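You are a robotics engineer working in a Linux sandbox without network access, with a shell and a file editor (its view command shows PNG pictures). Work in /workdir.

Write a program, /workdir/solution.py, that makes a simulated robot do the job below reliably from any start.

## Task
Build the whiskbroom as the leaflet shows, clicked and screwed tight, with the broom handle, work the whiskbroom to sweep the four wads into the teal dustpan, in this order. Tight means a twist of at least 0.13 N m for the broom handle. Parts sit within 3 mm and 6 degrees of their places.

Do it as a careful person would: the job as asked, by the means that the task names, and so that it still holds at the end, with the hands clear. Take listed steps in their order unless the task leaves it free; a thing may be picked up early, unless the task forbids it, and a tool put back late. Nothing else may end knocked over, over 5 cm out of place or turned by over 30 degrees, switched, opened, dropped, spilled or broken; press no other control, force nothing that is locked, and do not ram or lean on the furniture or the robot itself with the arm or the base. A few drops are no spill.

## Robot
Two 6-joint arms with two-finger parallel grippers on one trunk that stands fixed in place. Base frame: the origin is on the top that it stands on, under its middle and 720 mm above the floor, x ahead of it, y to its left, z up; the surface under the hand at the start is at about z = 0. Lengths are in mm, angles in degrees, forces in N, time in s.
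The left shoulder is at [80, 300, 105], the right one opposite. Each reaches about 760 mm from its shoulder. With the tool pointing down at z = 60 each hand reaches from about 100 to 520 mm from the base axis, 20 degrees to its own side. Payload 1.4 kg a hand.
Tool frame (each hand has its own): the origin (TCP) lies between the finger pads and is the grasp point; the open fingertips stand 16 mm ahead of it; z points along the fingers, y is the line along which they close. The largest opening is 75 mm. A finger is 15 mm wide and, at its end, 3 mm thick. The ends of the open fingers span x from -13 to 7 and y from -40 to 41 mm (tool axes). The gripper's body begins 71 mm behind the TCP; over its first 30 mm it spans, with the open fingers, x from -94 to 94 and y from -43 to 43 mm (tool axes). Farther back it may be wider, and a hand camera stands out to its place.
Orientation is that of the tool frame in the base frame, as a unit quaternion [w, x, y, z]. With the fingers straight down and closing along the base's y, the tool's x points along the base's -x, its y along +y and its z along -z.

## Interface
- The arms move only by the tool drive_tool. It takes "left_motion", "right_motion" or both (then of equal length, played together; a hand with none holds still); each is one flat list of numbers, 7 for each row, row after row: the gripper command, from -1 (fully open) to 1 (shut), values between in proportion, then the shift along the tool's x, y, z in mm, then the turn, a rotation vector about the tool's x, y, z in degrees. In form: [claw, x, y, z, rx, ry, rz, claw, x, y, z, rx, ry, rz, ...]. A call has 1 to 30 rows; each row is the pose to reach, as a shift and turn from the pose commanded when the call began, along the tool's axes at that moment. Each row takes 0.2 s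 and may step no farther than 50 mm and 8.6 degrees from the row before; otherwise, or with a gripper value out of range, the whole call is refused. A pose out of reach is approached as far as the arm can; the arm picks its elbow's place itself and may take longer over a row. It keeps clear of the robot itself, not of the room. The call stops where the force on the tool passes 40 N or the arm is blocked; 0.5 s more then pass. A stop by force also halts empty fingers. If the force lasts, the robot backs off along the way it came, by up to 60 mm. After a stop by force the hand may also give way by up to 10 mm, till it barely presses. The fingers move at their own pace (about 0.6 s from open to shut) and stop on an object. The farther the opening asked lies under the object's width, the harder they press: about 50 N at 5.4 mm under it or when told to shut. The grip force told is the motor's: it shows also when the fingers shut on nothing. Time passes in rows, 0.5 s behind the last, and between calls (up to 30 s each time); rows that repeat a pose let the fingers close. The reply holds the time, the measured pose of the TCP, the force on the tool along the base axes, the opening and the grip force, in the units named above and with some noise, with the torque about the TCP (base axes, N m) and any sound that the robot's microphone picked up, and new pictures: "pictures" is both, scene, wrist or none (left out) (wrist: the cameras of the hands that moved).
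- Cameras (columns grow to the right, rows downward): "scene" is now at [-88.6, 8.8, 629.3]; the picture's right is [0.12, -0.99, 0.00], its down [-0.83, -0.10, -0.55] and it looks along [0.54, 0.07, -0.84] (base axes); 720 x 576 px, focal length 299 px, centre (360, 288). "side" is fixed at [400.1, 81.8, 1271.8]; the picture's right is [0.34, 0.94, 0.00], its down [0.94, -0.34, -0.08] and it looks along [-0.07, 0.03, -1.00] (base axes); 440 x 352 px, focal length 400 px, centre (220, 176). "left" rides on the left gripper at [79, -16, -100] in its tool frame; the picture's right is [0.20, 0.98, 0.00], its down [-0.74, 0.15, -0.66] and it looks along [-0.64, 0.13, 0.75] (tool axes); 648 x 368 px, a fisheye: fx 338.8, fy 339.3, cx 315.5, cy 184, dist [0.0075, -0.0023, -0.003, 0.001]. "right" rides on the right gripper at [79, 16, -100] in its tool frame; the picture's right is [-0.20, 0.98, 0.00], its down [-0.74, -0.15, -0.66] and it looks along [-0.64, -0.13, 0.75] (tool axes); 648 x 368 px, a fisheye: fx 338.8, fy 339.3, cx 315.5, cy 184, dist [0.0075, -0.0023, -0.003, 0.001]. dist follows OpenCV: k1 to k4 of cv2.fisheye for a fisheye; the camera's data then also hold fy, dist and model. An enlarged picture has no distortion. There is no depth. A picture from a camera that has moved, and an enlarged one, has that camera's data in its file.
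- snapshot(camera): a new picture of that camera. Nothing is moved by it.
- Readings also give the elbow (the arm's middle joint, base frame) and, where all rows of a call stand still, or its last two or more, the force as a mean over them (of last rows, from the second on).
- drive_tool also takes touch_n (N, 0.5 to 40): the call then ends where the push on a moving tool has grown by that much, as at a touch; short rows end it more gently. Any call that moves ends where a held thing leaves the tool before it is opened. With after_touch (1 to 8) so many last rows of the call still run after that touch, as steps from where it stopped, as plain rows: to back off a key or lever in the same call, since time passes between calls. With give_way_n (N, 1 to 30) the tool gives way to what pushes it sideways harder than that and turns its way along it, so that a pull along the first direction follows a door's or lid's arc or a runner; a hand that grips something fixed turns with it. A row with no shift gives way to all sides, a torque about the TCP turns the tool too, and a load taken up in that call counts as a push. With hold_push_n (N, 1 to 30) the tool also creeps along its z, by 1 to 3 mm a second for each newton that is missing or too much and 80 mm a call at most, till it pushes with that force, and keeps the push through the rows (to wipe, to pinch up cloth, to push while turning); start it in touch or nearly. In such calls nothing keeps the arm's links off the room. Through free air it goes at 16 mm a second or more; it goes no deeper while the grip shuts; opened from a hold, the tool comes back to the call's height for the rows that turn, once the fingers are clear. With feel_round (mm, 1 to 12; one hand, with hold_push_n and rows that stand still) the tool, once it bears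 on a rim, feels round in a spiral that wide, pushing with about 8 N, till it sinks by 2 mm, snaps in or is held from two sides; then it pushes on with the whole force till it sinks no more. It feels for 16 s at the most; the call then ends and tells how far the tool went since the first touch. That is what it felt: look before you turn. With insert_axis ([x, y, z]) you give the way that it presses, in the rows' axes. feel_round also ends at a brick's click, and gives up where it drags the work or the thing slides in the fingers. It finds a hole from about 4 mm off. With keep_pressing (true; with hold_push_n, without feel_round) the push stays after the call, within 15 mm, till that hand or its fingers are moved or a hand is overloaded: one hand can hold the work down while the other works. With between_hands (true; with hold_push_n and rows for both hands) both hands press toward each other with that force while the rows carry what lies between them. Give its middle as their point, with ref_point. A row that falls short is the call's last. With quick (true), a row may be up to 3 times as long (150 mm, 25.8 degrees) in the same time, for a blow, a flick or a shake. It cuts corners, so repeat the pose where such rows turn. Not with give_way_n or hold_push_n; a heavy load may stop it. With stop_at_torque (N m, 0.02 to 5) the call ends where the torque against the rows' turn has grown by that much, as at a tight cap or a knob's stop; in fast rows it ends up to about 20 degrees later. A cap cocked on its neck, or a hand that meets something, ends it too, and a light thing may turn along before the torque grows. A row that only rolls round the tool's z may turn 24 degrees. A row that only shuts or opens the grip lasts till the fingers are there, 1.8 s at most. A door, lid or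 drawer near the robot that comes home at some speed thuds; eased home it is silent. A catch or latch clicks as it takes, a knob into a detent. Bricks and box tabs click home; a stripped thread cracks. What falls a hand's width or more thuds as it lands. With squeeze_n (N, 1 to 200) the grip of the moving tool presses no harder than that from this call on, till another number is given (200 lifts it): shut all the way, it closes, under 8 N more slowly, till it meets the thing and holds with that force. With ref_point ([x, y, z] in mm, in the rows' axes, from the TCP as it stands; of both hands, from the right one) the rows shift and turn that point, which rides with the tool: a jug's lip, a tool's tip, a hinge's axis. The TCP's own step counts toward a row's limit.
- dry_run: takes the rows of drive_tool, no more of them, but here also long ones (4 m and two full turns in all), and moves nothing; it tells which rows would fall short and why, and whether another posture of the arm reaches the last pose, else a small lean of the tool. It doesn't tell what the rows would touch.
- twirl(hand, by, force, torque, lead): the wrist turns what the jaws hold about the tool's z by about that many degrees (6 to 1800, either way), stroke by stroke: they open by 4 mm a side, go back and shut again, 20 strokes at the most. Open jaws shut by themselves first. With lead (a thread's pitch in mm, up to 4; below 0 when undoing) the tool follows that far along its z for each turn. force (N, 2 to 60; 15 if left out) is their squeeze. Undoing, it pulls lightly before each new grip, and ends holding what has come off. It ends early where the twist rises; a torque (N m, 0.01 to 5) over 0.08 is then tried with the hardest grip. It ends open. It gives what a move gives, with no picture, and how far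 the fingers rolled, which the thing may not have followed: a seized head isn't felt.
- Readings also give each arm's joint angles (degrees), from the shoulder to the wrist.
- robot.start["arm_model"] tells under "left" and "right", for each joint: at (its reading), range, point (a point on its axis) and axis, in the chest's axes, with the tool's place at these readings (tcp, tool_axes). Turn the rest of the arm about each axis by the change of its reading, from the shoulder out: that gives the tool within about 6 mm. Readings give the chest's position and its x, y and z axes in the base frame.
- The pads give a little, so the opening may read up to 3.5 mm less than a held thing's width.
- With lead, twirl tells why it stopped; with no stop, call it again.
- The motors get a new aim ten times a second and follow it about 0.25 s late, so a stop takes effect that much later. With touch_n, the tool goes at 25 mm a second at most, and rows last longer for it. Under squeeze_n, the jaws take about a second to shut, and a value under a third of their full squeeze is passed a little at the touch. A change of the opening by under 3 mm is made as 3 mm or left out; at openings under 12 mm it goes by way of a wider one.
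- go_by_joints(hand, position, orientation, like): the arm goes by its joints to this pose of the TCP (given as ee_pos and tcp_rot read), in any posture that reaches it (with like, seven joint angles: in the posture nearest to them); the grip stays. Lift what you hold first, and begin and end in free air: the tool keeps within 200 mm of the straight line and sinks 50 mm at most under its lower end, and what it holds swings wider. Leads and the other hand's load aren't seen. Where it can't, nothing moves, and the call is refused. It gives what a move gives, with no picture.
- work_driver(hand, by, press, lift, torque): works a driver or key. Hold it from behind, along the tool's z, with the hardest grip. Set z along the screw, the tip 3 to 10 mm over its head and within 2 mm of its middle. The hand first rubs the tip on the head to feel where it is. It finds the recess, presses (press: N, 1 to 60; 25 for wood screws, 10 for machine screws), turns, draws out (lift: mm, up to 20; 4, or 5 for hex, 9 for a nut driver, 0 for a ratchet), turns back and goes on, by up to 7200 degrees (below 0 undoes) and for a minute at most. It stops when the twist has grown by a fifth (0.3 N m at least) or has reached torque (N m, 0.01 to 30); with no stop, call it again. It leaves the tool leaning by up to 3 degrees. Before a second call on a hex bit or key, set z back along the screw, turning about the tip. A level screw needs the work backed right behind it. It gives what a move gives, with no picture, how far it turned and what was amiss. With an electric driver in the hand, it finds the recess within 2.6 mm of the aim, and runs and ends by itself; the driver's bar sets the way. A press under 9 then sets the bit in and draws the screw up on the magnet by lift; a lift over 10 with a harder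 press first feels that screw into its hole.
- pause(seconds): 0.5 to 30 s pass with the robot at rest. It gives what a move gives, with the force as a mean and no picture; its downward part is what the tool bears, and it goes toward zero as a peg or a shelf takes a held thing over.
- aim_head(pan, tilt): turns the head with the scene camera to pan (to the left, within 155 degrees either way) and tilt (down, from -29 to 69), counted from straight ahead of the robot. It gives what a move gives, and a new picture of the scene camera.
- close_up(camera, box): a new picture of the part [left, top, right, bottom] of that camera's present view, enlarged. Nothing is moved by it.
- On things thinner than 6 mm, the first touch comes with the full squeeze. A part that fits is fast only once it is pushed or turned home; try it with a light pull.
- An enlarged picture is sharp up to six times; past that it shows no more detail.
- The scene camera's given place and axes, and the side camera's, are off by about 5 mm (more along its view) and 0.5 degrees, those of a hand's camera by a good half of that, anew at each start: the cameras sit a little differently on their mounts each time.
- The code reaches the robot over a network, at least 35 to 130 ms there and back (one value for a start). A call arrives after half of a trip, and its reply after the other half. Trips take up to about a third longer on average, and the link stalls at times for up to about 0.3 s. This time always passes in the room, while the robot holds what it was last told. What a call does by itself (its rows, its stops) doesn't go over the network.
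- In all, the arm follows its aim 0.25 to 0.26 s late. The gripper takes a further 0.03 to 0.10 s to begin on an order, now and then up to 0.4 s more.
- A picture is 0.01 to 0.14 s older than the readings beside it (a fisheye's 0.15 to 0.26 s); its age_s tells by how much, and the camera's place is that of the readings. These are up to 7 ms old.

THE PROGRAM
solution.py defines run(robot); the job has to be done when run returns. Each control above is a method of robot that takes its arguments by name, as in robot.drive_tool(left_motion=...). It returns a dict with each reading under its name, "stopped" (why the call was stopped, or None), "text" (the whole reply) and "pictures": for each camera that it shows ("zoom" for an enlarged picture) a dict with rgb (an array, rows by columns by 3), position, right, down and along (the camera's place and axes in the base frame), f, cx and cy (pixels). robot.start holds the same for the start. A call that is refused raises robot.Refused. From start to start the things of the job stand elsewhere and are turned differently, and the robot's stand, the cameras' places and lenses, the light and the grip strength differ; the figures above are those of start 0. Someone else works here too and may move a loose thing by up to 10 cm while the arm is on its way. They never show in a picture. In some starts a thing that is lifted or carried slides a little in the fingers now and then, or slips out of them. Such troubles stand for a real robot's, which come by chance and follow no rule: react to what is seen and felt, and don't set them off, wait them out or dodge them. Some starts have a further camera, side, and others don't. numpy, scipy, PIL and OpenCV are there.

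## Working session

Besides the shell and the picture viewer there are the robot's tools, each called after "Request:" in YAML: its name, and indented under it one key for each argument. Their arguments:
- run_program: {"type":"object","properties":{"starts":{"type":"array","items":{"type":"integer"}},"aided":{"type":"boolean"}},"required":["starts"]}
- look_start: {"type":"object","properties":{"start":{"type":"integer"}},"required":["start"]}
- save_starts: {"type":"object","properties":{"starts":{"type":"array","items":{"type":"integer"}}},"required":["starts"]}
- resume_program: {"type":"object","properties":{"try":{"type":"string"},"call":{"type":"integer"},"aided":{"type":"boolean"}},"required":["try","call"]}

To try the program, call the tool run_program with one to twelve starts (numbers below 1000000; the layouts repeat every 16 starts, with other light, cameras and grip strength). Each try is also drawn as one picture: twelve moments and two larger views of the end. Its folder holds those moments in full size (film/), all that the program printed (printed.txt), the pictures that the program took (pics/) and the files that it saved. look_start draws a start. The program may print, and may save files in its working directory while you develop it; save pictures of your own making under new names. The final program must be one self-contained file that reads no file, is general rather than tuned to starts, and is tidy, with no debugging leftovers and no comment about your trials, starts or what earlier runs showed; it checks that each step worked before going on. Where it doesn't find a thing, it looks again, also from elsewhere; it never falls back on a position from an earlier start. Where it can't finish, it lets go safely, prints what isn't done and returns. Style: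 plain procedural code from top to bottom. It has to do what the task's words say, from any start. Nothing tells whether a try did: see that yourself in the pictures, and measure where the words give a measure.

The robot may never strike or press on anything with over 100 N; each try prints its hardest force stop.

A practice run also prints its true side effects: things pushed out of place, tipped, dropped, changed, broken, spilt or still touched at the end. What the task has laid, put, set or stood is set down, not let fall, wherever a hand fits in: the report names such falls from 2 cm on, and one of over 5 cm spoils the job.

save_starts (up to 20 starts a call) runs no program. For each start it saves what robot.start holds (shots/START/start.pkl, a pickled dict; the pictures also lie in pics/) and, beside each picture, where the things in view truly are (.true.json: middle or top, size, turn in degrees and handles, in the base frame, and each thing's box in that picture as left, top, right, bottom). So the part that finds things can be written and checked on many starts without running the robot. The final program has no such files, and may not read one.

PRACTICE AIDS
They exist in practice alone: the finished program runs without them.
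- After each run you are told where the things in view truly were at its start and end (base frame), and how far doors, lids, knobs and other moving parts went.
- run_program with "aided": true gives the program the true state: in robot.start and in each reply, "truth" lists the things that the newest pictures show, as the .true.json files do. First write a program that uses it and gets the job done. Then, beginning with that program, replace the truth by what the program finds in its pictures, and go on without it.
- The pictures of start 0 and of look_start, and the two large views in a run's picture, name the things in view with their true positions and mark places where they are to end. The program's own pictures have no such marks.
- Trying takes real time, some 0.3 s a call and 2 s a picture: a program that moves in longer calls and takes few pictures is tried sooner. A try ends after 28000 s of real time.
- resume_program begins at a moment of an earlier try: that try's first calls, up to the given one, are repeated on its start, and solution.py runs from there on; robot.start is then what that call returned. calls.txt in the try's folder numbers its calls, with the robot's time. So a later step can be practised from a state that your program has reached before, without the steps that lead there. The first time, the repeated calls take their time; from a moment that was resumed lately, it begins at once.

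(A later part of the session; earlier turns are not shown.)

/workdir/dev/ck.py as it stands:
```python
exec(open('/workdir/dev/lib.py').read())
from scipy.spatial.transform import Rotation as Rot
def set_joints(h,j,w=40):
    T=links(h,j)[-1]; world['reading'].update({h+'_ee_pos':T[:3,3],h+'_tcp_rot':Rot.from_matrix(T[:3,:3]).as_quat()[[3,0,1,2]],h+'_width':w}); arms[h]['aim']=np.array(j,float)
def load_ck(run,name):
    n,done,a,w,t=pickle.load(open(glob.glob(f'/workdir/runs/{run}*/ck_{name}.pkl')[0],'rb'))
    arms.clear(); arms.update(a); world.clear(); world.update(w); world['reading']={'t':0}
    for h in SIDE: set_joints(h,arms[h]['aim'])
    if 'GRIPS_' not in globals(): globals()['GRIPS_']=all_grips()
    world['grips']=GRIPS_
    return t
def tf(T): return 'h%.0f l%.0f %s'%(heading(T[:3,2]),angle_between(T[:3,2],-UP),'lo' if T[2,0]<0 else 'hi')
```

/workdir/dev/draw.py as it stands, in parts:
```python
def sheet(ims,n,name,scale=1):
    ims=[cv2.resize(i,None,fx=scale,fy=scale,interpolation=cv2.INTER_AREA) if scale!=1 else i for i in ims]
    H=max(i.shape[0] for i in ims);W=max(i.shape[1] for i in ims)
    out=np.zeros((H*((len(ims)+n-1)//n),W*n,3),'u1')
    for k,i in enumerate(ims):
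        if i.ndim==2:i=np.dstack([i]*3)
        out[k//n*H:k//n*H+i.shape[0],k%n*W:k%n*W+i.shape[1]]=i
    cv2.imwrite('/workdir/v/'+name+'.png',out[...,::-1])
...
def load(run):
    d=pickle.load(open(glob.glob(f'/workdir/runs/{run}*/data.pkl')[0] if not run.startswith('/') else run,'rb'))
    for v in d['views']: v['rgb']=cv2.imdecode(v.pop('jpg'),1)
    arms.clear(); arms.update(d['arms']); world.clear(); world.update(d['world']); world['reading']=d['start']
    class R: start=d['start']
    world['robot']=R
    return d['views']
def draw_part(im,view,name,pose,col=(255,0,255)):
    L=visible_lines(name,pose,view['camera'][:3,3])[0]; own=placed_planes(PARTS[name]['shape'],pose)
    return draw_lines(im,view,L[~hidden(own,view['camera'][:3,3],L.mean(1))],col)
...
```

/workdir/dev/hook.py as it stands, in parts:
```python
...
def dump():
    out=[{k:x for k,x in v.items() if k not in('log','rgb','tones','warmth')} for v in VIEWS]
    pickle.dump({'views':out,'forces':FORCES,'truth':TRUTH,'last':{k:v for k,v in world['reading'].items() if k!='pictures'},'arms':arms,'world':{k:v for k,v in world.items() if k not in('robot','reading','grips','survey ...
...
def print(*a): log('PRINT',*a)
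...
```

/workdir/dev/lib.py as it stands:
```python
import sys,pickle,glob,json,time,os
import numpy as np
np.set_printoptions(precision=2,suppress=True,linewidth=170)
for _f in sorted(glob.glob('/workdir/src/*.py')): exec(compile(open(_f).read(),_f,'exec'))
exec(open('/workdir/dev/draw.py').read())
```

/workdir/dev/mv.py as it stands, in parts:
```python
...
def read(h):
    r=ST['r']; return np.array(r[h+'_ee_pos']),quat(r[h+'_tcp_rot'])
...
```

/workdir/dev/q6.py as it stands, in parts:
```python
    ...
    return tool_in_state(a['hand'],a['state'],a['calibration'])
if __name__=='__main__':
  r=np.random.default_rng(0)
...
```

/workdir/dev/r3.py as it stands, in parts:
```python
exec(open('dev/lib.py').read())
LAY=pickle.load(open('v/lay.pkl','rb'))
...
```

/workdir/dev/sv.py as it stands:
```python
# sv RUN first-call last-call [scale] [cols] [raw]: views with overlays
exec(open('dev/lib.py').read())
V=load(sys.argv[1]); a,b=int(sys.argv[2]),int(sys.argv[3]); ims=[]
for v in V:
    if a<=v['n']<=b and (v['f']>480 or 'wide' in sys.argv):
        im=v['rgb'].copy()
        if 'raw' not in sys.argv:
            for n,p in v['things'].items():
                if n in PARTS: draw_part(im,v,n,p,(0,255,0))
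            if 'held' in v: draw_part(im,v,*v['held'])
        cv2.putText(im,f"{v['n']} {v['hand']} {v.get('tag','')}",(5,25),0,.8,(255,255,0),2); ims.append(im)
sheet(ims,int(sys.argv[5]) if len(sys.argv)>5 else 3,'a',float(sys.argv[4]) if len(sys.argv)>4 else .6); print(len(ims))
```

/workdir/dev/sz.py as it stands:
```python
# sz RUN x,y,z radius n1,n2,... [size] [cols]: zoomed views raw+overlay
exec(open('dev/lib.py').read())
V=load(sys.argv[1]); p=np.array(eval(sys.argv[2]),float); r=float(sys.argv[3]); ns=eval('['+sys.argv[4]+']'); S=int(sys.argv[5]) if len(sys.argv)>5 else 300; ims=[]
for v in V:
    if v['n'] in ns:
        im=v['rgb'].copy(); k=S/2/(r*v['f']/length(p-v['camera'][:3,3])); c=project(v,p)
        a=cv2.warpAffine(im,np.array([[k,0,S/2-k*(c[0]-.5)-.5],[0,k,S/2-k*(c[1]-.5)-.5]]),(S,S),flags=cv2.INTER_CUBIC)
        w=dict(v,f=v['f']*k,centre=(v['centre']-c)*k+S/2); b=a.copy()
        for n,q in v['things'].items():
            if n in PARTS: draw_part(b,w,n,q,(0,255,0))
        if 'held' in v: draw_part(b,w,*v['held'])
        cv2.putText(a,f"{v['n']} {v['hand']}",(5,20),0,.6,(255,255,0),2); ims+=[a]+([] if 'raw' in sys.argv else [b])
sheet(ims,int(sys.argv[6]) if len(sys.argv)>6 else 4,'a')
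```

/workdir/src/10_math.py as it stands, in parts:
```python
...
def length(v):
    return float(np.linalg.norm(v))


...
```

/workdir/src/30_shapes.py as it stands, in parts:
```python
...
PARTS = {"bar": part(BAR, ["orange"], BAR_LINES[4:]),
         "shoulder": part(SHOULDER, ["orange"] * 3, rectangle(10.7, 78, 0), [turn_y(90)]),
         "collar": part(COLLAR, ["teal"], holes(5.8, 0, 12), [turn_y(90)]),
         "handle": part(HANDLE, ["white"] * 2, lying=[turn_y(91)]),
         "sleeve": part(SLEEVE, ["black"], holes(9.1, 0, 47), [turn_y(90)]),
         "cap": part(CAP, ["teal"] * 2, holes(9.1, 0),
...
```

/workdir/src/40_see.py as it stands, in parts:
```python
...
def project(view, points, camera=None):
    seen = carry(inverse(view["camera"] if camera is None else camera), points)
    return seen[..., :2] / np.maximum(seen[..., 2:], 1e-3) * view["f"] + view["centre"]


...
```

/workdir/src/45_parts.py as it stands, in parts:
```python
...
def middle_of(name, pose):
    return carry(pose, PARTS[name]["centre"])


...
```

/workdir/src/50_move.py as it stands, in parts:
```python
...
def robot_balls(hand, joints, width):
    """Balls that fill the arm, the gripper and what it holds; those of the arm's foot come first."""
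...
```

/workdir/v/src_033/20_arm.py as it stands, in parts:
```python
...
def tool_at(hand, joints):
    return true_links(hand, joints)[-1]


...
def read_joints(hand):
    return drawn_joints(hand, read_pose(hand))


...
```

View /workdir/v/a.png

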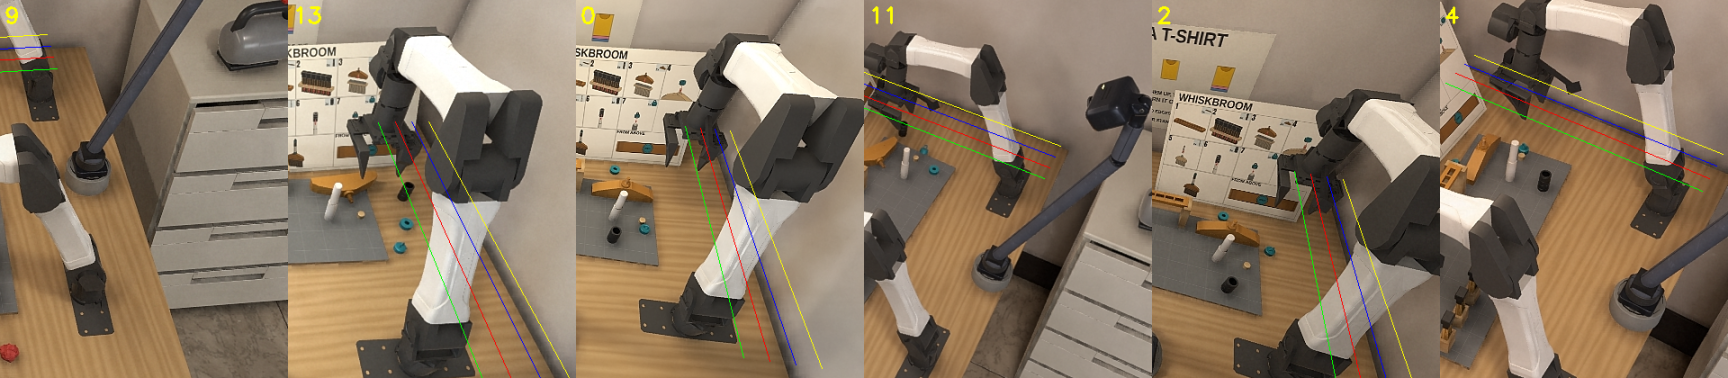

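```bash
cd /workdir && cat > dev/r4.py <<'EOF'
# r4 RUN ck a b: motions between calls a and b with clearances
exec(open('dev/ck.py').read())
run,ck,a,b=sys.argv[1],sys.argv[2],int(sys.argv[3]),int(sys.argv[4])
load_ck(run,ck); d=pickle.load(open(glob.glob(f'runs/{run}*/data.pkl')[0],'rb'))
for h,n,aim,row,j,F,M,stop in d['forces']:
    if n<=b: set_joints(h,j,30)
    if a<=n<=b:
        A,B=robot_balls('left',read_joints('left'),30),robot_balls('right',read_joints('right'),30); D=cdist(A[:,:3],B[:,:3])-A[:,3:]-B[:,3]
        T=tool_at(h,j); print(h,n,'aim',aim.round(),'err',(j-aim).round(1),'tool',T[:3,3].round(),tf(T),'F',np.round(F),'arms gap %.0f'%D.min(),np.unravel_index(D.argmin(),D.shape)[0],D.argmin()%len(B),stop and stop[:30])
EOF
python dev/r4.py 036_start128 tuft2 140 204; sed -n '166,176p' runs/036_start128/calls.txt
```

```text
right 140 aim [-10.   0.  75.  60.  90.   0.] err [ 0.2  0.2 -0.4  0.8 -0.4 -0.5] tool [  50. -401.  280.] h-8 l42 lo F [ 4. -1.  3.] arms gap 465 17 17 None
right 141 aim [ 70.  42.  58.  20.  74. -11.] err [ 0.1 -0.1  0.   0.9  0.8  0.7] tool [-150.  248.  135.] h89 l56 lo F [-3. -8. -2.] arms gap 87 6 27 None
right 144 aim [ 70.  46.  57.  17.  74. -11.] err [ 0.1 -0.3  0.1  0.9  0.8  0.6] tool [-153.  264.  113.] h90 l57 lo F [ -3. -10.  -1.] arms gap 81 6 27 None
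right 145 aim [ 70.  48.  56.  16.  74. -10.] err [ 0.  -0.4  0.4  0.7 -0.2 -0.3] tool [-152.  267.  105.] h91 l57 lo F [-4. -8. -2.] arms gap 83 5 27 None
right 146 aim [ 70.  48.  56.  16.  74. -10.] err [-0.  -0.  -0.3  0.7 -0.1 -0.3] tool [-151.  269.  107.] h90 l57 lo F [-1. -3.  0.] arms gap 84 5 27 None
right 147 aim [ 70.  49.  43.  29.  74. -10.] err [ 0.1 -0.3  0.3 -1.1  0.1  0. ] tool [-149.  270.  154.] h90 l58 lo F [ -3. -10.  -2.] arms gap 85 7 27 None
right 148 aim [ 26.   9.  83.  48.  41. -46.] err [ 0.2 -0.5  0.7 -0.9  1.   0.5] tool [  1. -71. 224.] h89 l57 lo F [-3.  0. -2.] arms gap 370 17 58 None
left 149 aim [ 75.  -2.  89.  30. 142.  65.] err [-0.4  0.2 -0.6 -0.5 -0.9  1.1] tool [-120. -137.  327.] h-19 l74 lo F [1. 0. 0.] arms gap 58 48 31 None
left 150 aim [ 75.  19.  95.  28. 157.   1.] err [ 0.  -0.3  0.2  0.2 -0.7  0.8] tool [-83. -95. 162.] h2 l71 lo F [ 0.  6. -1.] arms gap 56 58 39 None
right 158 aim [ 26.   9.  84.  46.  42. -45.] err [ 0.1 -0.3  0.4  0.4  0.9 -0.4] tool [ -1. -68. 221.] h89 l57 lo F [ 2. -0.  2.] arms gap 55 89 39 None
right 159 aim [ 26.   8.  86.  45.  42. -45.] err [ 0.  -0.  -0.2  0.7  0.7  0.5] tool [ -0. -71. 215.] h89 l57 lo F [1. 1. 2.] arms gap 54 89 39 None
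right 160 aim [ 26.   9.  86.  45.  41. -46.] err [ 0.1  0.1 -0.4  1.1  0.8  0.5] tool [  0. -70. 215.] h89 l57 lo F [2. 1. 3.] arms gap 55 165 230 None
right 161 aim [ 26.   9.  86.  44.  41. -46.] err [ 0.1 -0.1  0.   0.5  0.8  0.3] tool [  1. -70. 215.] h89 l57 lo F [0. 1. 2.] arms gap 55 165 230 None
right 162 aim [ 26.   9.  86.  45.  41. -46.] err [-0.1 -0.  -0.   0.7  0.7  0.2] tool [  1. -70. 215.] h89 l57 lo F [-2. -1. -0.] arms gap 55 165 230 None
right 165 aim [ 26.   8.  92.  39.  41. -45.] err [ 0.1  0.4 -0.1  0.6  0.5  0.1] tool [  1. -69. 189.] h89 l57 lo F [5. 1. 2.] arms gap 41 48 231 None
right 168 aim [ 26.   9. 105.  25.  41. -45.] err [ 0.   0.1 -0.4  1.1  0.5 -0.1] tool [  0. -69. 133.] h89 l57 lo F [-1. -0.  2.] arms gap 29 48 157 None
right 169 aim [ 26.   9. 105.  25.  41. -45.] err [ 0.1 -0.  -0.2  0.7  0.7  0.1] tool [  0. -69. 133.] h89 l57 lo F [-1. -1. -0.] arms gap 29 48 157 None
right 170 aim [ 26.   8. 102.  30.  42. -45.] err [ 0.1  0.2 -0.  -0.8 -0.1  0.1] tool [  1. -67. 152.] h89 l58 lo F [-1.  0. -2.] arms gap 32 48 216 None
right 171 aim [ 26.   8. 102.  30.  42. -45.] err [ 0.1  0.2 -0.1 -0.  -0.2  0. ] tool [ -1. -68. 151.] h89 l57 lo F [2. 1. 0.] arms gap 30 48 188 None
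right 172 aim [ 40.  32.  55.  78.  76. -48.] err [-1.5 -3.3  6.  -6.2 -4.4  0.7] tool [  2. -60. 151.] h90 l23 lo F [-5. -3. -2.] arms gap 34 48 229 None
right 175 aim [ 38.  29.  61.  71.  72. -47.] err [-0.  -0.1  0.2 -0.2 -0.   0. ] tool [  2. -60. 151.] h90 l24 lo F [-3. -4. -2.] arms gap 34 48 229 None
right 176 aim [ 40.  32.  55.  78.  76. -48.] err [-1.6 -3.4  6.2 -6.3 -4.4  0.7] tool [  2. -60. 151.] h90 l24 lo F [-4. -2. -2.] arms gap 34 48 229 None
right 179 aim [ 38.  29.  61.  71.  72. -47.] err [-0.  0. -0.  0. -0. -0.] tool [  2. -60. 151.] h90 l24 lo F [-2. -2. -2.] arms gap 34 48 229 None
right 180 aim [ 40.  32.  55.  78.  76. -48.] err [-1.6 -3.4  6.1 -6.3 -4.4  0.7] tool [  2. -60. 151.] h90 l24 lo F [-3. -2. -3.] arms gap 34 48 229 None
right 183 aim [ 38.  29.  61.  71.  72. -47.] err [0. 0. 0. 0. 0. 0.] tool [  2. -60. 151.] h90 l24 lo F [-4. -2. -1.] arms gap 34 48 229 None
right 184 aim [ 40.  32.  55.  78.  76. -48.] err [-1.6 -3.4  6.1 -6.3 -4.4  0.7] tool [  2. -60. 151.] h90 l24 lo F [-3. -1.  0.] arms gap 34 48 229 None
right 187 aim [ 38.  29.  61.  71.  72. -47.] err [-0.  0. -0.  0. -0. -0.] tool [  2. -60. 151.] h90 l24 lo F [-1. -1.  0.] arms gap 34 48 229 None
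right 188 aim [ 40.  32.  55.  78.  76. -48.] err [-1.6 -3.4  6.1 -6.3 -4.4  0.7] tool [  2. -60. 151.] h90 l24 lo F [-2. -1. -0.] arms gap 34 48 229 None
right 191 aim [ 38.  29.  61.  71.  72. -47.] err [0. 0. 0. 0. 0. 0.] tool [  2. -60. 151.] h90 l24 lo F [-2. -1. -2.] arms gap 34 48 229 None
right 192 aim [ 40.  32.  55.  78.  76. -48.] err [-1.6 -3.4  6.1 -6.3 -4.4  0.7] tool [  2. -60. 151.] h90 l24 lo F [-2. -1. -0.] arms gap 34 48 229 None
right 195 aim [ 38.  29.  61.  71.  72. -47.] err [ 0.   0.1 -0.2  0.2  0.1  0. ] tool [  2. -60. 150.] h90 l23 lo F [-2. -0.  0.] arms gap 34 48 229 None
right 196 aim [ 40.  32.  55.  78.  76. -48.] err [-1.5 -3.3  6.  -6.2 -4.2  0.7] tool [  2. -60. 150.] h90 l23 lo F [-0.  0.  1.] arms gap 34 48 229 None
left 198 aim [-24. -56.  81.  51.  76.  -2.] err [179.2  38.8   5.4 164.2  26.8 181. ] tool [-257.  255.  519.] h14 l106 lo F [1. 0. 1.] arms gap 328 17 60 None
left 199 aim [-35.   0.  75.  60.  90.   0.] err [175.3 -24.9   6.  157.1  22.3 178.4] tool [-197.  301.  502.] h19 l95 lo F [-0.  0. -2.] arms gap 339 6 58 None
right 203 aim [-10.   0.  75.  60.  90.   0.] err [ 0.7  1.2 -2.5  1.9  0.4 -1.4] tool [  52. -401.  284.] h-8 l42 lo F [2. 0. 2.] arms gap 456 16 17 None
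166 301.6 s close_up
167 301.7 s close_up
168 305.1 s drive_tool
169 306.0 s drive_tool
170 307.2 s drive_tool
171 308.1 s drive_tool
172 313.9 s drive_tool
173 314.9 s pause
174 316.0 s pause
175 316.7 s drive_tool
176 318.2 s drive_tool
```

```bash
cd /workdir && python dev/r4.py 036_start137 handle 530 592 | cut -c1-150; ./lg 036_start139 900 200 | sed -n '/^\[6[0-7][0-9] /p' | cut -c1-150;  python dev/r4.py 036_start139 sleeve 655 668 | cut -c1-150
```

```text
right 530 aim [-17. -11. 142.  43.  37. -88.] err [-0.  -0.1  0.3 -0.  -0.8 -0.3] tool [-128. -304.   42.] h68 l54 lo F [ 2. -2. -1.] arms gap 470 17 
right 531 aim [-16. -10. 144.  39.  37. -87.] err [ 0.3 -0.3 -0.1  0.2 -0.4  0. ] tool [-126. -300.   37.] h68 l54 lo F [ 0. -2.  2.] arms gap 471 17 
right 532 aim [-17. -10. 144.  40.  37. -87.] err [ 0.2 -0.2 -0.4  0.4 -0.6 -0. ] tool [-124. -303.   38.] h68 l54 lo F [-0. -1.  2.] arms gap 471 17 
right 533 aim [-17. -10. 144.  40.  37. -87.] err [ 0.1 -0.  -0.3  0.3 -0.8 -0. ] tool [-124. -303.   37.] h68 l54 lo F [ 0. -1.  3.] arms gap 471 17 
right 534 aim [-17. -15. 135.  53.  36. -87.] err [ 0.   0.3  0.3 -0.8 -0.   0. ] tool [-123. -303.   83.] h68 l54 lo F [-0.  0. -3.] arms gap 464 17 
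right 535 aim [44. 22. 46. 58. 93. -4.] err [-0.1 -0.1 -0.3 -0.3 -0.4 -0.6] tool [ -5.  -3. 325.] h40 l55 lo F [-0. -2. -0.] arms gap 319 17 39 None
left 536 aim [  57.  -41.  150.  -25.  111. -115.] err [ 0.5 -0.  -1.   1.9  0.7  1.3] tool [-109.   59.  320.] h-35 l95 hi F [ 1. -1.  0.] arms gap 6
right 545 aim [44. 25. 37. 63. 93. -5.] err [ 0.   0.  -0.5 -0.3  0.1  0.1] tool [ -4.  -3. 337.] h40 l55 lo F [-3. -5. -6.] arms gap 67 48 242 None
right 548 aim [44. 25. 37. 62. 92. -5.] err [-0.   0.8 -1.3  0.7  0.3  0.5] tool [ -2.  -4. 336.] h40 l55 lo F [4. 4. 4.] arms gap 69 48 242 None
right 549 aim [-13. -14. 139.  45.  42. -83.] err [ 0.1 -0.2 -0.1 -0.4  0.  -0.1] tool [-122. -304.   57.] h67 l49 lo F [-1. -1.  1.] arms gap 303 256
right 552 aim [-16. -11. 142.  42.  38. -87.] err [ 0.2 -0.5 -0.3  0.6  1.1  1.1] tool [-126. -306.   43.] h68 l51 lo F [-1.  0.  1.] arms gap 312 256
right 553 aim [-16. -11. 143.  40.  38. -87.] err [ 0.3 -0.1 -0.4  0.6  0.2  0.7] tool [-125. -303.   38.] h68 l52 lo F [-1. -0.  4.] arms gap 313 256
right 554 aim [-16. -11. 143.  40.  38. -87.] err [ 0.3 -0.2  0.  -0.3  0.1  0.9] tool [-124. -303.   37.] h68 l52 lo F [ 2. -1.  2.] arms gap 314 256
right 555 aim [-20. -13. 136.  55.  38. -93.] err [ 0.4 -0.1  0.2 -0.8  0.3  1.1] tool [-129. -318.   72.] h68 l52 lo F [ 1.  1. -2.] arms gap 316 256
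left 556 aim [-35.   0.  75.  60.  90.   0.] err [-0.5  0.5 -0.9  0.5  0.1 -0.5] tool [-49. 482. 291.] h36 l45 lo F [-3. -2. -4.] arms gap 467 17 17 N
right 557 aim [ 47.  12. 112.  66. 127. -15.] err [ 0.1 -0.2 -0.4  0.1  0.9 -0.9] tool [-121. -244.   87.] h-54 l40 hi F [-1. -3. -0.] arms gap 334 17
right 558 aim [ 51.  19. 111.  67. 123.  -8.] err [ 0.1 -0.2 -0.3  0.1  0.5 -0.4] tool [-141. -221.   56.] h-61 l37 hi F [-0. -2.  2.] arms gap 314 6 
right 562 aim [ 22. -26. 134.  43.  92. -56.] err [ 0.1  0.2 -0.7  0.1  0.4 -0.3] tool [-112. -288.  107.] h18 l30 lo F [-1. -1. -1.] arms gap 454 2 5
right 566 aim [ 22. -26. 134.  43.  92. -56.] err [ 0.1  0.1 -0.7  0.1  0.4 -0.3] tool [-112. -288.  107.] h18 l30 lo F [2. 2. 1.] arms gap 454 2 58 N
right 567 aim [ -7.  -9. 129.  59.  88.  68.] err [ 0.   0.1 -0.2 -0.1  0.6 -1.2] tool [-138. -326.   60.] h26 l3 hi F [-3.  1. -1.] arms gap 473 17 1
right 568 aim [-10.  -7. 128.  61.  88.  81.] err [-0.  -0.2 -0.1  0.   0.5 -0.7] tool [-133. -335.   58.] h99 l2 hi F [-4.  1. -1.] arms gap 474 17 1
right 571 aim [ -9.  -4. 132.  54.  87.  82.] err [-0.  -0.4 -0.2  0.9  0.5 -0.5] tool [-132. -331.   30.] h108 l3 hi F [-1. -2.  2.] arms gap 477 17 
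right 572 aim [ -9.  -3. 134.  52.  88.  81.] err [ 0.1 -0.2 -0.4  0.7  0.   0. ] tool [-131. -332.   22.] h107 l3 hi F [-0.  1.  3.] arms gap 478 17 
right 573 aim [ -9.  -3. 134.  52.  88.  81.] err [ 0.1  0.1 -0.4  0.8 -0.   0. ] tool [-131. -332.   21.] h111 l3 hi F [-4.  0.  2.] arms gap 478 17 
right 574 aim [-10.  -7. 125.  64.  88.  81.] err [ 0.   0.1  0.1 -0.4 -0.  -0. ] tool [-131. -332.   68.] h107 l3 hi F [-0.  0. -3.] arms gap 474 17 
right 575 aim [ 34. -10. 109.  -3.  97.  11.] err [ 0.  -0.1  0.2  1.5 -0.8  1. ] tool [ 16. -88. 316.] h28 l83 lo F [ 0.  0. -2.] arms gap 379 6 19 N
right 576 aim [ 45.  -2. 110.  -9.  96.  -6.] err [-0.  -0.7 -0.4 -6.   0.9 -0.7] tool [ -1.  -2. 305.] h39 l88 lo F [-1. -1.  8.] arms gap 317 17 27 
left 577 aim [ 7.  4. 85. 59. 49. 29.] err [ 0.  -0.2 -0.5  1.   0.6  0.4] tool [-30.  96. 255.] h-64 l48 lo F [-1.  1. -0.] arms gap 69 384 46 None
right 584 aim [ 45.  -0. 105.  -0.  95.  -5.] err [ 0.  -0.4 -0.8 -6.9  0.7 -0.8] tool [  2.   2. 305.] h39 l84 lo F [-3. -2.  5.] arms gap 66 384 46 
right 585 aim [ 45.  -1. 107.  -3.  96.  -5.] err [ 0.1 -0.6 -1.  -7.3  0.8 -0. ] tool [  2.   2. 304.] h39 l86 lo F [-1. -1. 10.] arms gap 66 384 46 
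right 586 aim [ 45.   0. 107.  -0.  95.  -5.] err [ -0.1  -0.8  -1.  -11.6   0.9   0.1] tool [  5.   3. 301.] h39 l86 lo F [-1. -2. 13.] arms gap 64 3
right 587 aim [ 45.   0. 107.  -0.  95.  -5.] err [  0.1  -0.8  -0.9 -11.7   1.5  -0.1] tool [  4.   4. 301.] h39 l86 lo F [-0. -1. 13.] arms gap 63 3
right 588 aim [ 45.   0. 107.  -0.  95.  -5.] err [ -0.1  -0.8  -1.3 -11.    1.1   0. ] tool [  5.   4. 302.] h40 l86 lo F [-0. -0. 13.] arms gap 64 3
right 591 aim [ 45.  -2. 117. -14.  95.  -6.] err [  0.   -0.9  -1.1 -12.4   0.3   0.2] tool [ -2.   1. 301.] h41 l94 lo F [-0.  0. 14.] arms gap 65 3
right 592 aim [ 45.  -2. 117. -14.  96.  -6.] err [ -0.1  -0.6  -1.6 -12.4  -0.2   0.3] tool [  0.   1. 301.] h40 l94 lo F [-2. -1. 14.] arms gap 65 3
[607 t=1047] check_hold [-1.6 -2.2 -2.6 -1.7 3. -0. ] at [-2.2 -2. 295.1] share 0.60 [0.63, 0.66]
[612 t=1058] settle 4 [0.5 1.3 1.3] [-0. -0.1 0.1]
[614 t=1058] check_hold [0.1 0.5 0.2 -0.4 1.5 0.1] at [2.4 0.1 287.3] share 0.54 [0.69, 0.7]
[616 t=1064] settle 2 [-0.4 0.3 -0.2] [-0.1 0.1 -0.1]
[618 t=1064] check_hold [-1.1 -0. -1.7 0.3 -0.5 0. ] at [-1.9 2. 284.2] share 0.63 [0.88, 0.63]
[622 t=1073] settle 4 [0.4 1.2 1.6] [0.3 -0.1 -0. ]
[624 t=1073] check_hold [-0.1 -0.6 -0.5 -0.3 0.2 -0.1] at [0.9 0.7 287.1] share 0.64 [0.89, 0.67]
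[625 t=1076] settle 1 [-0.1 -0.3 -0.4] [0.4 -0.3 -0. ]
[627 t=1076] check_hold [-0.2 -0.7 -0.5 -0.8 1. -0. ] at [0.3 -1.3 284.3] share 0.66 [0.78, 0.65]
[631 t=1085] settle 4 [-0.2 0.8 -0.6] [0.1 -0.1 0.1]
[633 t=1085] check_hold [-0.6 0.9 -0.9 1.3 -2.4 0.1] at [-0.1 1.1 283.5] share 0.59 [0.77, 0.55]
[637 t=1096] settle 4 [-0.2 -1.2 -0.8] [0.2 0.3 0. ]
[639 t=1096] check_hold [-0.7 2.2 0.5 -0.4 2. 0.2] at [-1.3 2.5 284.8] share 0.59 [0.7, 0.69]
[643 t=1106] settle 4 [-0.7 0.1 -0.9] [0.1 -0.3 0.1]
[645 t=1106] check_hold [0.3 -2.2 -1. -0.3 0. -0.2] at [-0.9 -1.8 283.2] share 0.59 [0.75, 0.75]
[645 t=1106] PRINT the cap did not go on
[646 t=1108] get_clear left None
[648 t=1111] get_clear right None
[656 t=1120] check_hold [-0.9 -0.5 -1.5 -1.5 2.6 0. ] at [-1.8 -0.5 289.8] share 0.59 [0.75, 0.71]
[661 t=1132] settle 4 [0.4 0.8 -0.9] [-0. 0. -0.1]
[663 t=1132] check_hold [-1.1 -0.7 0.8 -4.6 10.8 -0.1] at [-0.9 -0.8 285.2] share 0.56 [0.79, 0.76]
[663 t=1132] PRINT the right arm does not reach that far
[664 t=1134] get_clear left None
[666 t=1137] get_clear right None
[670 t=1152] check_hold [7.6 2.4 -6.3 -3.2 19. -1. ] at [-127.9 -36.7 39.6] share 0.72 [-1.0]
[674 t=1159] set_down right 
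[674 t=1159] put_aside right None
[675 t=1164] plan_move right cap ('h-166 l6 hi', np.int64(25), ([-0., -0., 275.]), True)
right 657 aim [ 45.   2. 130. -63. 110. -13.] err [ 0.2 -0.3  0.   1.5 -0.7  0.4] tool [ -9.  -2. 293.] h25 l109 lo F [1. 0. 2.] arms gap 55 318 58 No
right 658 aim [ 44.   3. 131. -65. 110. -12.] err [ 0.1 -0.6 -0.   1.3  0.5  0.3] tool [ -8.  -6. 290.] h24 l110 lo F [-1. -0.  2.] arms gap 59 318 58
right 659 aim [ 44.   3. 130. -66. 109. -12.] err [ 0.1  0.2 -0.3  0.2  0.5  0.4] tool [ -5.  -4. 292.] h24 l111 lo F [-0. -1.  3.] arms gap 57 318 58
right 660 aim [ 44.   2. 130. -65. 109. -13.] err [-0.  -0.4 -0.   0.7  0.3  0.3] tool [ -7.  -6. 293.] h25 l111 lo F [-0.  0.  2.] arms gap 58 318 58
right 661 aim [ 44.   3. 130. -65. 109. -13.] err [ 0.1 -0.  -0.2  0.5  0.5  0.2] tool [ -6.  -4. 292.] h24 l111 lo F [-1.  0.  2.] arms gap 58 318 58
right 666 aim [ 44.  -0. 127. -59. 110. -12.] err [ 0.3  0.1  0.3 -0.8  0.2 -0.1] tool [ -9.  -3. 316.] h25 l111 lo F [-0.  0. -3.] arms gap 40 298 58
right 667 aim [ 39.  -7. 119.   5.  82.  -3.] err [ 0.  -0.1  0.4 -1.7  0.5 -1.1] tool [-68. -10. 182.] h48 l64 lo F [-2. -3. -3.] arms gap 107 408 58
right 668 aim [41. 34. 80. 69. 90. 30.] err [ 0.1 -0.1 -0.2 -0.1 -0.3  0.5] tool [-127.  -38.   41.] h-89 l3 hi F [-4. -3. -2.] arms gap 81 383 16 Non
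```

```bash
cd /workdir && ./lg 036_start131 900 200 | sed -n '/^\[6[23][0-9] /p;/^\[7[45][0-9] /p' | cut -c1-150; python dev/sv.py 036_start131 613 628 0.5 4; cp v/a.png v/b.png;  python dev/sz.py 036_start139 0,0,295 32 606,607,617,618,632,633,662,663 200 8; python -c "
import cv2,numpy as np
a,b=cv2.imread('v/a.png'),cv2.imread('v/b.png'); w=max(a.shape[1],b.shape[1]); p=lambda x:np.pad(x,((0,0),(0,w-x.shape[1]),(0,0)))
cv2.imwrite('v/a.png',np.vstack([p(b),p(a)]))"
```

```text
[621 t=1107] best_pose dustpan (([114.6, 512.8, 0. ]), 'tilt', 0, 'yaw', 98, (0.67))
[621 t=1107] plan_move left dustpan ('h-31 l38 lo', np.int64(24), ([136., 443., 0.]), True)
[628 t=1121] settle 2 [0.4 -1.1 -0.5] [-0.2 0.1 0.2]
[631 t=1125] PRINT the fingers missed the dustpan: they shut to 29.2 mm
[633 t=1127] get_clear left None
[634 t=1128] get_clear right None
[746 t=1275] best_pose dustpan (([113. , 512.6, 0.1]), 'tilt', 0, 'yaw', 98, (0.7))
[746 t=1275] plan_move left dustpan ('h-42 l31 lo', np.int64(24), ([137., 445., -0.]), True)
[753 t=1289] settle 2 [-0.6 0.3 -1.4] [-0. -0.1 0.3]
[754 t=1290] take left dustpan [26.9, 38.2]
[759 t=1301] check_hold [-0.8 0.7 -1.8 -0.4 -2.5 0.2] at [129.2 444.7 20.8] share 0.55 [-1.0]
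1
```

View /workdir/v/a.png

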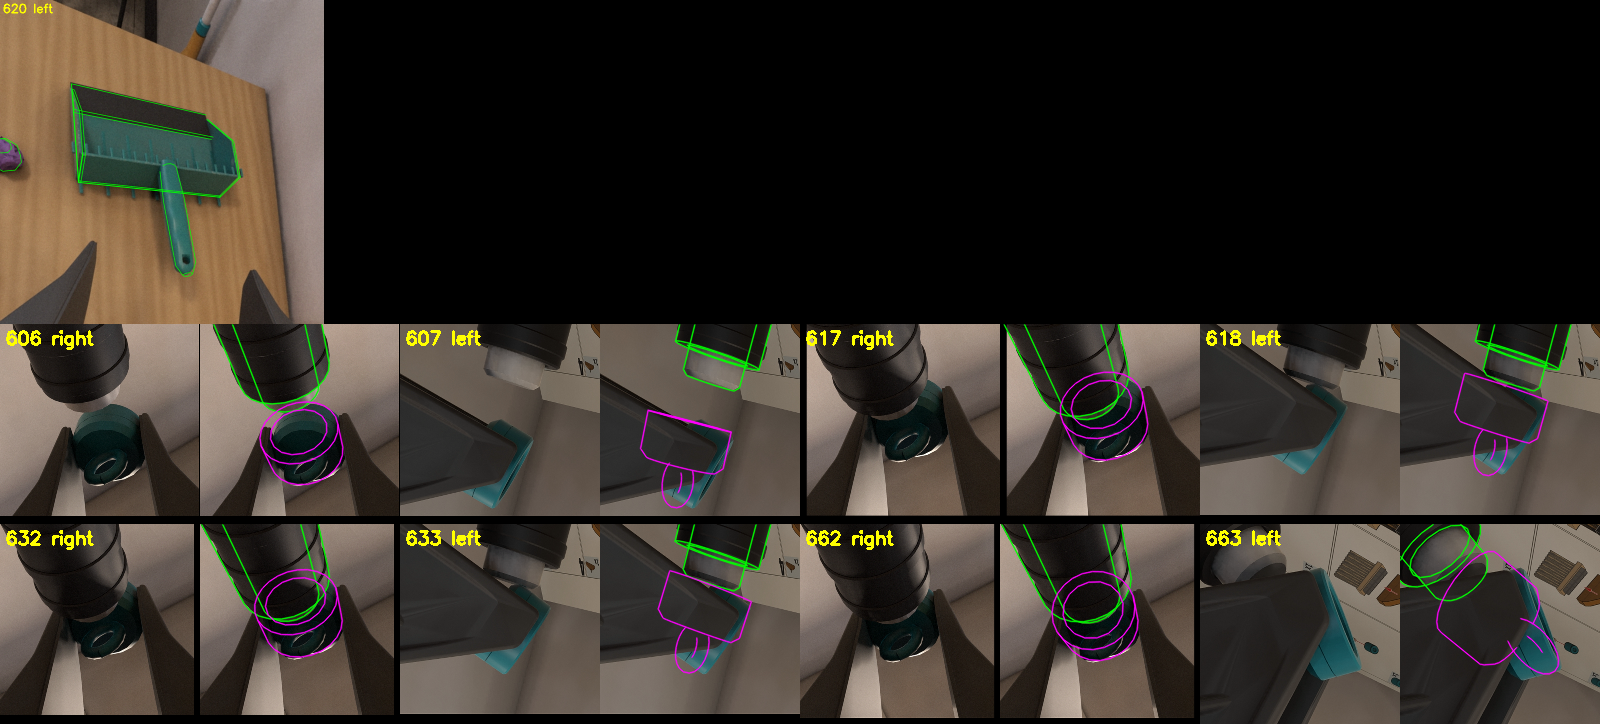

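```bash
cd /workdir && ./lg 036_start139 900 200 | grep "cap" | cut -c1-150; python - <<'EOF'
import pickle,numpy as np
d=pickle.load(open('/workdir/runs/036_start139/data.pkl','rb'))
print([(v['n'],v['hand'],round(v['f']),v['things'].get('cap',np.zeros((4,4)))[:3,3].round().tolist()) for v in d['views'] if 578<v['n']<606 or 668<v['n']<712])
EOF
```

```text
[49 t=82] best_pose cap (([-102.1, -302.2, 19. ]), 'tilt', 132, 'yaw', -33, (0.53))
[49 t=82] best_pose cap (([-161.9, -259.7, 27.3]), 'tilt', 130, 'yaw', -131, (0.49))
[580 t=998] plan_move right cap ('h93 l27 hi', np.int64(25), ([-0., -0., 275.]), True)
[588 t=1009] best_pose cap (([-105.6, -304.6, 19.4]), 'tilt', 126, 'yaw', -20, (0.53))
[588 t=1009] plan_move right cap ('h102 l29 hi', np.int64(25), ([-0., -0., 275.]), True)
[596 t=1026] take right cap [0.0, 23.4]
[645 t=1106] PRINT the cap did not go on
[675 t=1164] plan_move right cap ('h-166 l6 hi', np.int64(25), ([-0., -0., 275.]), True)
[683 t=1175] best_pose cap (([-134.9, -42.1, 27.5]), 'tilt', 127, 'yaw', 75, (0.6))
[683 t=1175] plan_move right cap ('h-47 l4 lo', np.int64(25), ([-118., -52., 22.]), False)
[691 t=1194] take right cap [0.0, 23.4]
[708 t=1225] best_pose cap (([-136.7, -38.1, 26.3]), 'tilt', 126, 'yaw', 158, (0.64))
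[708 t=1225] plan_move right cap ('h89 l13 lo', np.int64(25), ([-118., -52., 22.]), False)
[717 t=1246] take right cap [0.0, 24.1]
[736 t=1279] best_pose cap (([-126.6, -35.4, 14. ]), 'tilt', 0, 'yaw', -114, (0.82))
[736 t=1279] plan_move right cap ('h106 l48 lo', np.int64(25), ([0., -0., 275.]), True)
[744 t=1294] take right cap [0.0, 23.8]
[766 t=1334] TRUTH cap (([0.9, 1.1, 288. ]), 'yaw', 1.0, 'tilt', 0, 'bar', [449.0, -7.0, 95.0], 0)
[767 t=1335] CHECKPOINT cap
[(583, 'right', 1161, [-102.0, -302.0, 19.0]), (584, 'right', 301, [-102.0, -302.0, 19.0]), (587, 'right', 862, [-102.0, -302.0, 19.0]), (588, 'right', 301, [-102.0, -302.0, 19.0]), (592, 'right', 1592, [-106.0, -305.0, 19.0]), (603, 'left', 2111, [0.0, 0.0, 0.0]), (604, 'left', 301, [0.0, 0.0, 0.0]), (670, 'right', 1448, [0.0, 0.0, 0.0]), (678, 'right', 1002, [-136.0, -42.0, 26.0]), (679, 'right', 301, [-136.0, -42.0, 26.0]), (682, 'right', 1132, [-136.0, -42.0, 26.0]), (683, 'right', 301, [-136.0, -42.0, 26.0]), (688, 'right', 1551, [-135.0, -42.0, 27.0]), (696, 'right', 1553, [0.0, 0.0, 0.0]), (703, 'right', 1188, [-118.0, -52.0, 22.0]), (704, 'right', 301, [-118.0, -52.0, 22.0]), (707, 'right', 1281, [-118.0, -52.0, 22.0]), (708, 'right', 301, [-118.0, -52.0, 22.0])]
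```

```bash
cd /workdir && cat > dev/r5.py <<'EOF'
# r5 RUN name n1,n2..: views zoomed on where a thing was (raw + overlay), using its pose at the last of these views
exec(open('dev/lib.py').read())
def zoom_on(v,p,r,S,parts):
    k=S/2/(r*v['f']/length(p-v['camera'][:3,3])); c=project(v,p)
    a=cv2.warpAffine(v['rgb'],np.array([[k,0,S/2-k*(c[0]-.5)-.5],[0,k,S/2-k*(c[1]-.5)-.5]]),(S,S),flags=cv2.INTER_CUBIC)
    a=(255*(a/255)**0.7).astype(np.uint8); w=dict(v,f=v['f']*k,centre=(v['centre']-c)*k+S/2); b=a.copy()
    for n,q in parts: draw_part(b,w,n,q,(0,255,0))
    cv2.putText(a,f"{v['n']} {v['hand']}",(5,20),0,.6,(255,255,0),2); return [a,b]
if __name__=='__main__':
    V={v['n']:v for v in load(sys.argv[1])}; name=sys.argv[2]; ims=[]
    for grp in sys.argv[3:]:
        ns=eval('['+grp+']'); v=V[ns[-1]]; q=v['held'][1] if 'held' in v else v['things'][name]
        for n in ns: ims+=zoom_on(V[n],middle_of(name,q),PARTS[name]['radius']*1.5,240,[(name,q)])
    sheet(ims,6,'a')
EOF
python dev/r5.py 036_start139 cap 583,587,592 678,682,688 670 696 703
```

```text
(no output)
```

View /workdir/v/a.png

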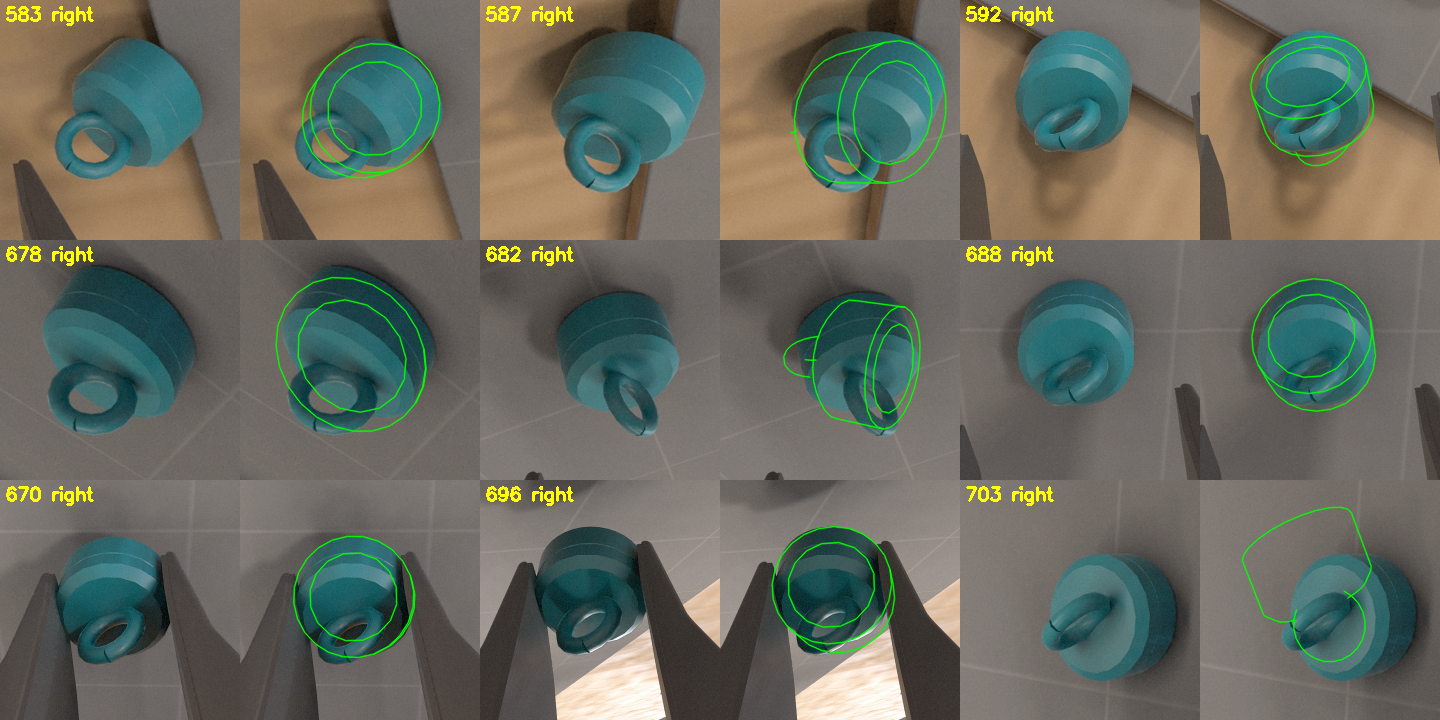

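```bash
cd /workdir && cat dev/draw.py | head -40; cat > dev/r6.py <<'EOF'
# collect inspections into v/insp.pkl
exec(open('dev/lib.py').read())
import re
out=[]
for f in sorted(glob.glob('runs/03[3-9]*/data.pkl')+glob.glob('runs/027*/data.pkl')+glob.glob('runs/04*/data.pkl')):
    d=pickle.load(open(f,'rb')); V={v['n']:v for v in d['views']}; ns=sorted(V); seen=set()
    for m in re.finditer(r'^\[(\d+) t=.*?\] best_pose (\w+) (.*)$',open(f.replace('data.pkl','log.txt')).read(),re.M):
        n,name=int(m[1]),m[2]
        if n in seen or n not in V or n<60: continue
        seen.add(n); i=ns.index(n); a,b=V[ns[i-3]],V[ns[i-1]]
        if name in b['things'] and name in a['things'] and b['f']>480 and a['f']>480 and 'hands' in a:
            out.append(dict(run=f[5:17],n=n,name=name,views=[a,b],grey=d['arms'][a['hand']]['grey'],fit=float(re.findall(r'[\d.]+',m[3])[-1])))
pickle.dump(out,open('v/insp.pkl','wb')); print(len(out),[(o['name'],o['fit']) for o in out])
EOF
python dev/r6.py
```

```text
def sheet(ims,n,name,scale=1):
    ims=[cv2.resize(i,None,fx=scale,fy=scale,interpolation=cv2.INTER_AREA) if scale!=1 else i for i in ims]
    H=max(i.shape[0] for i in ims);W=max(i.shape[1] for i in ims)
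    out=np.zeros((H*((len(ims)+n-1)//n),W*n,3),'u1')
    for k,i in enumerate(ims):
        if i.ndim==2:i=np.dstack([i]*3)
        out[k//n*H:k//n*H+i.shape[0],k%n*W:k%n*W+i.shape[1]]=i
    cv2.imwrite('/workdir/v/'+name+'.png',out[...,::-1])
def draw_lines(im,view,lines,col=(255,0,255)):
    for a,b in lines:
        z=carry(inverse(view['camera']),np.array([a,b]))[:,2]
        if z.min()<5: continue
        p=np.clip((project(view,np.array([a,b]))-0.5)*16,-1e6,1e6).astype(int)
        cv2.line(im,tuple(map(int,p[0])),tuple(map(int,p[1])),col,1,cv2.LINE_AA,4)
    return im
def ortho(view,origin,u,v,half,s=4,grid=10,gain=1.0):
    """picture resampled on the plane origin+a*u+b*v; a to the right, b up"""
    hu,hv=half if hasattr(half,'__len__') else (half,half)
    A,B=np.meshgrid(np.arange(-hu,hu,1/s),np.arange(hv,-hv,-1/s))
    P=np.asarray(origin,float)+A[...,None]*np.asarray(u,float)+B[...,None]*np.asarray(v,float)
    px=(project(view,P)-0.5).astype('f4')
    im=cv2.remap(view['rgb'],px[...,0],px[...,1],cv2.INTER_CUBIC)
    if gain!=1: im=(255*(im/255.)**(1/gain)).astype('u1')
    if grid:
        for a in np.arange(-(hu//grid)*grid,hu,grid):
            for b in np.arange(-(hv//grid)*grid,hv,grid):
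                cv2.circle(im,(int(round((a+hu)*s)),int(round((hv-b)*s))),2 if a==0 and b==0 else 1,(255,0,0) if a==0 or b==0 else (0,255,0),-1)
    return im
def revive(v):
    v['log']=np.log(cv2.GaussianBlur(v['rgb'].astype(np.float32),(0,0),0.8)+20); return v
def load(run):
    d=pickle.load(open(glob.glob(f'/workdir/runs/{run}*/data.pkl')[0] if not run.startswith('/') else run,'rb'))
    for v in d['views']: v['rgb']=cv2.imdecode(v.pop('jpg'),1)
    arms.clear(); arms.update(d['arms']); world.clear(); world.update(d['world']); world['reading']=d['start']
    class R: start=d['start']
    world['robot']=R
    return d['views']
def draw_part(im,view,name,pose,col=(255,0,255)):
    L=visible_lines(name,pose,view['camera'][:3,3])[0]; own=placed_planes(PARTS[name]['shape'],pose)
    return draw_lines(im,view,L[~hidden(own,view['camera'][:3,3],L.mean(1))],col)
47 [('shoulder', 0.68), ('collar', 0.8), ('sleeve', 0.77), ('cap', 0.83), ('cap', 0.74), ('shoulder', 0.63), ('shoulder', 0.64), ('collar', 0.9), ('sleeve', 0.72), ('sleeve', 0.79), ('sleeve', 0.73), ('sleeve', 0.77), ('sleeve', 0.75), ('sleeve', 0.75), ('shoulder', 0.65), ('shoulder', 0.75), ('collar', 0.91), ('sleeve', 0.75), ('cap', 0.71), ('cap', 0.78), ('broom', 0.22), ('broom', 0.77), ('shoulder', 0.67), ('shoulder', 0.7), ('collar', 0.89), ('sleeve', 0.76), ('cap', 0.8), ('dustpan', 0.66), ('dustpan', 0.66), ('dustpan', 0.69), ('dustpan', 0.7), ('shoulder', 0.71), ('collar', 0.73), ('sleeve', 0.75), ('sleeve', 0.67), ('sleeve', 0.42), ('shoulder', 0.83), ('shoulder', 0.67), ('collar', 0.92), ('sleeve', 0.76), ('cap', 0.53), ('cap', 0.6), ('cap', 0.64), ('cap', 0.82), ('shoulder', 0.77), ('shoulder', 0.72), ('collar', 0.74)]
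```

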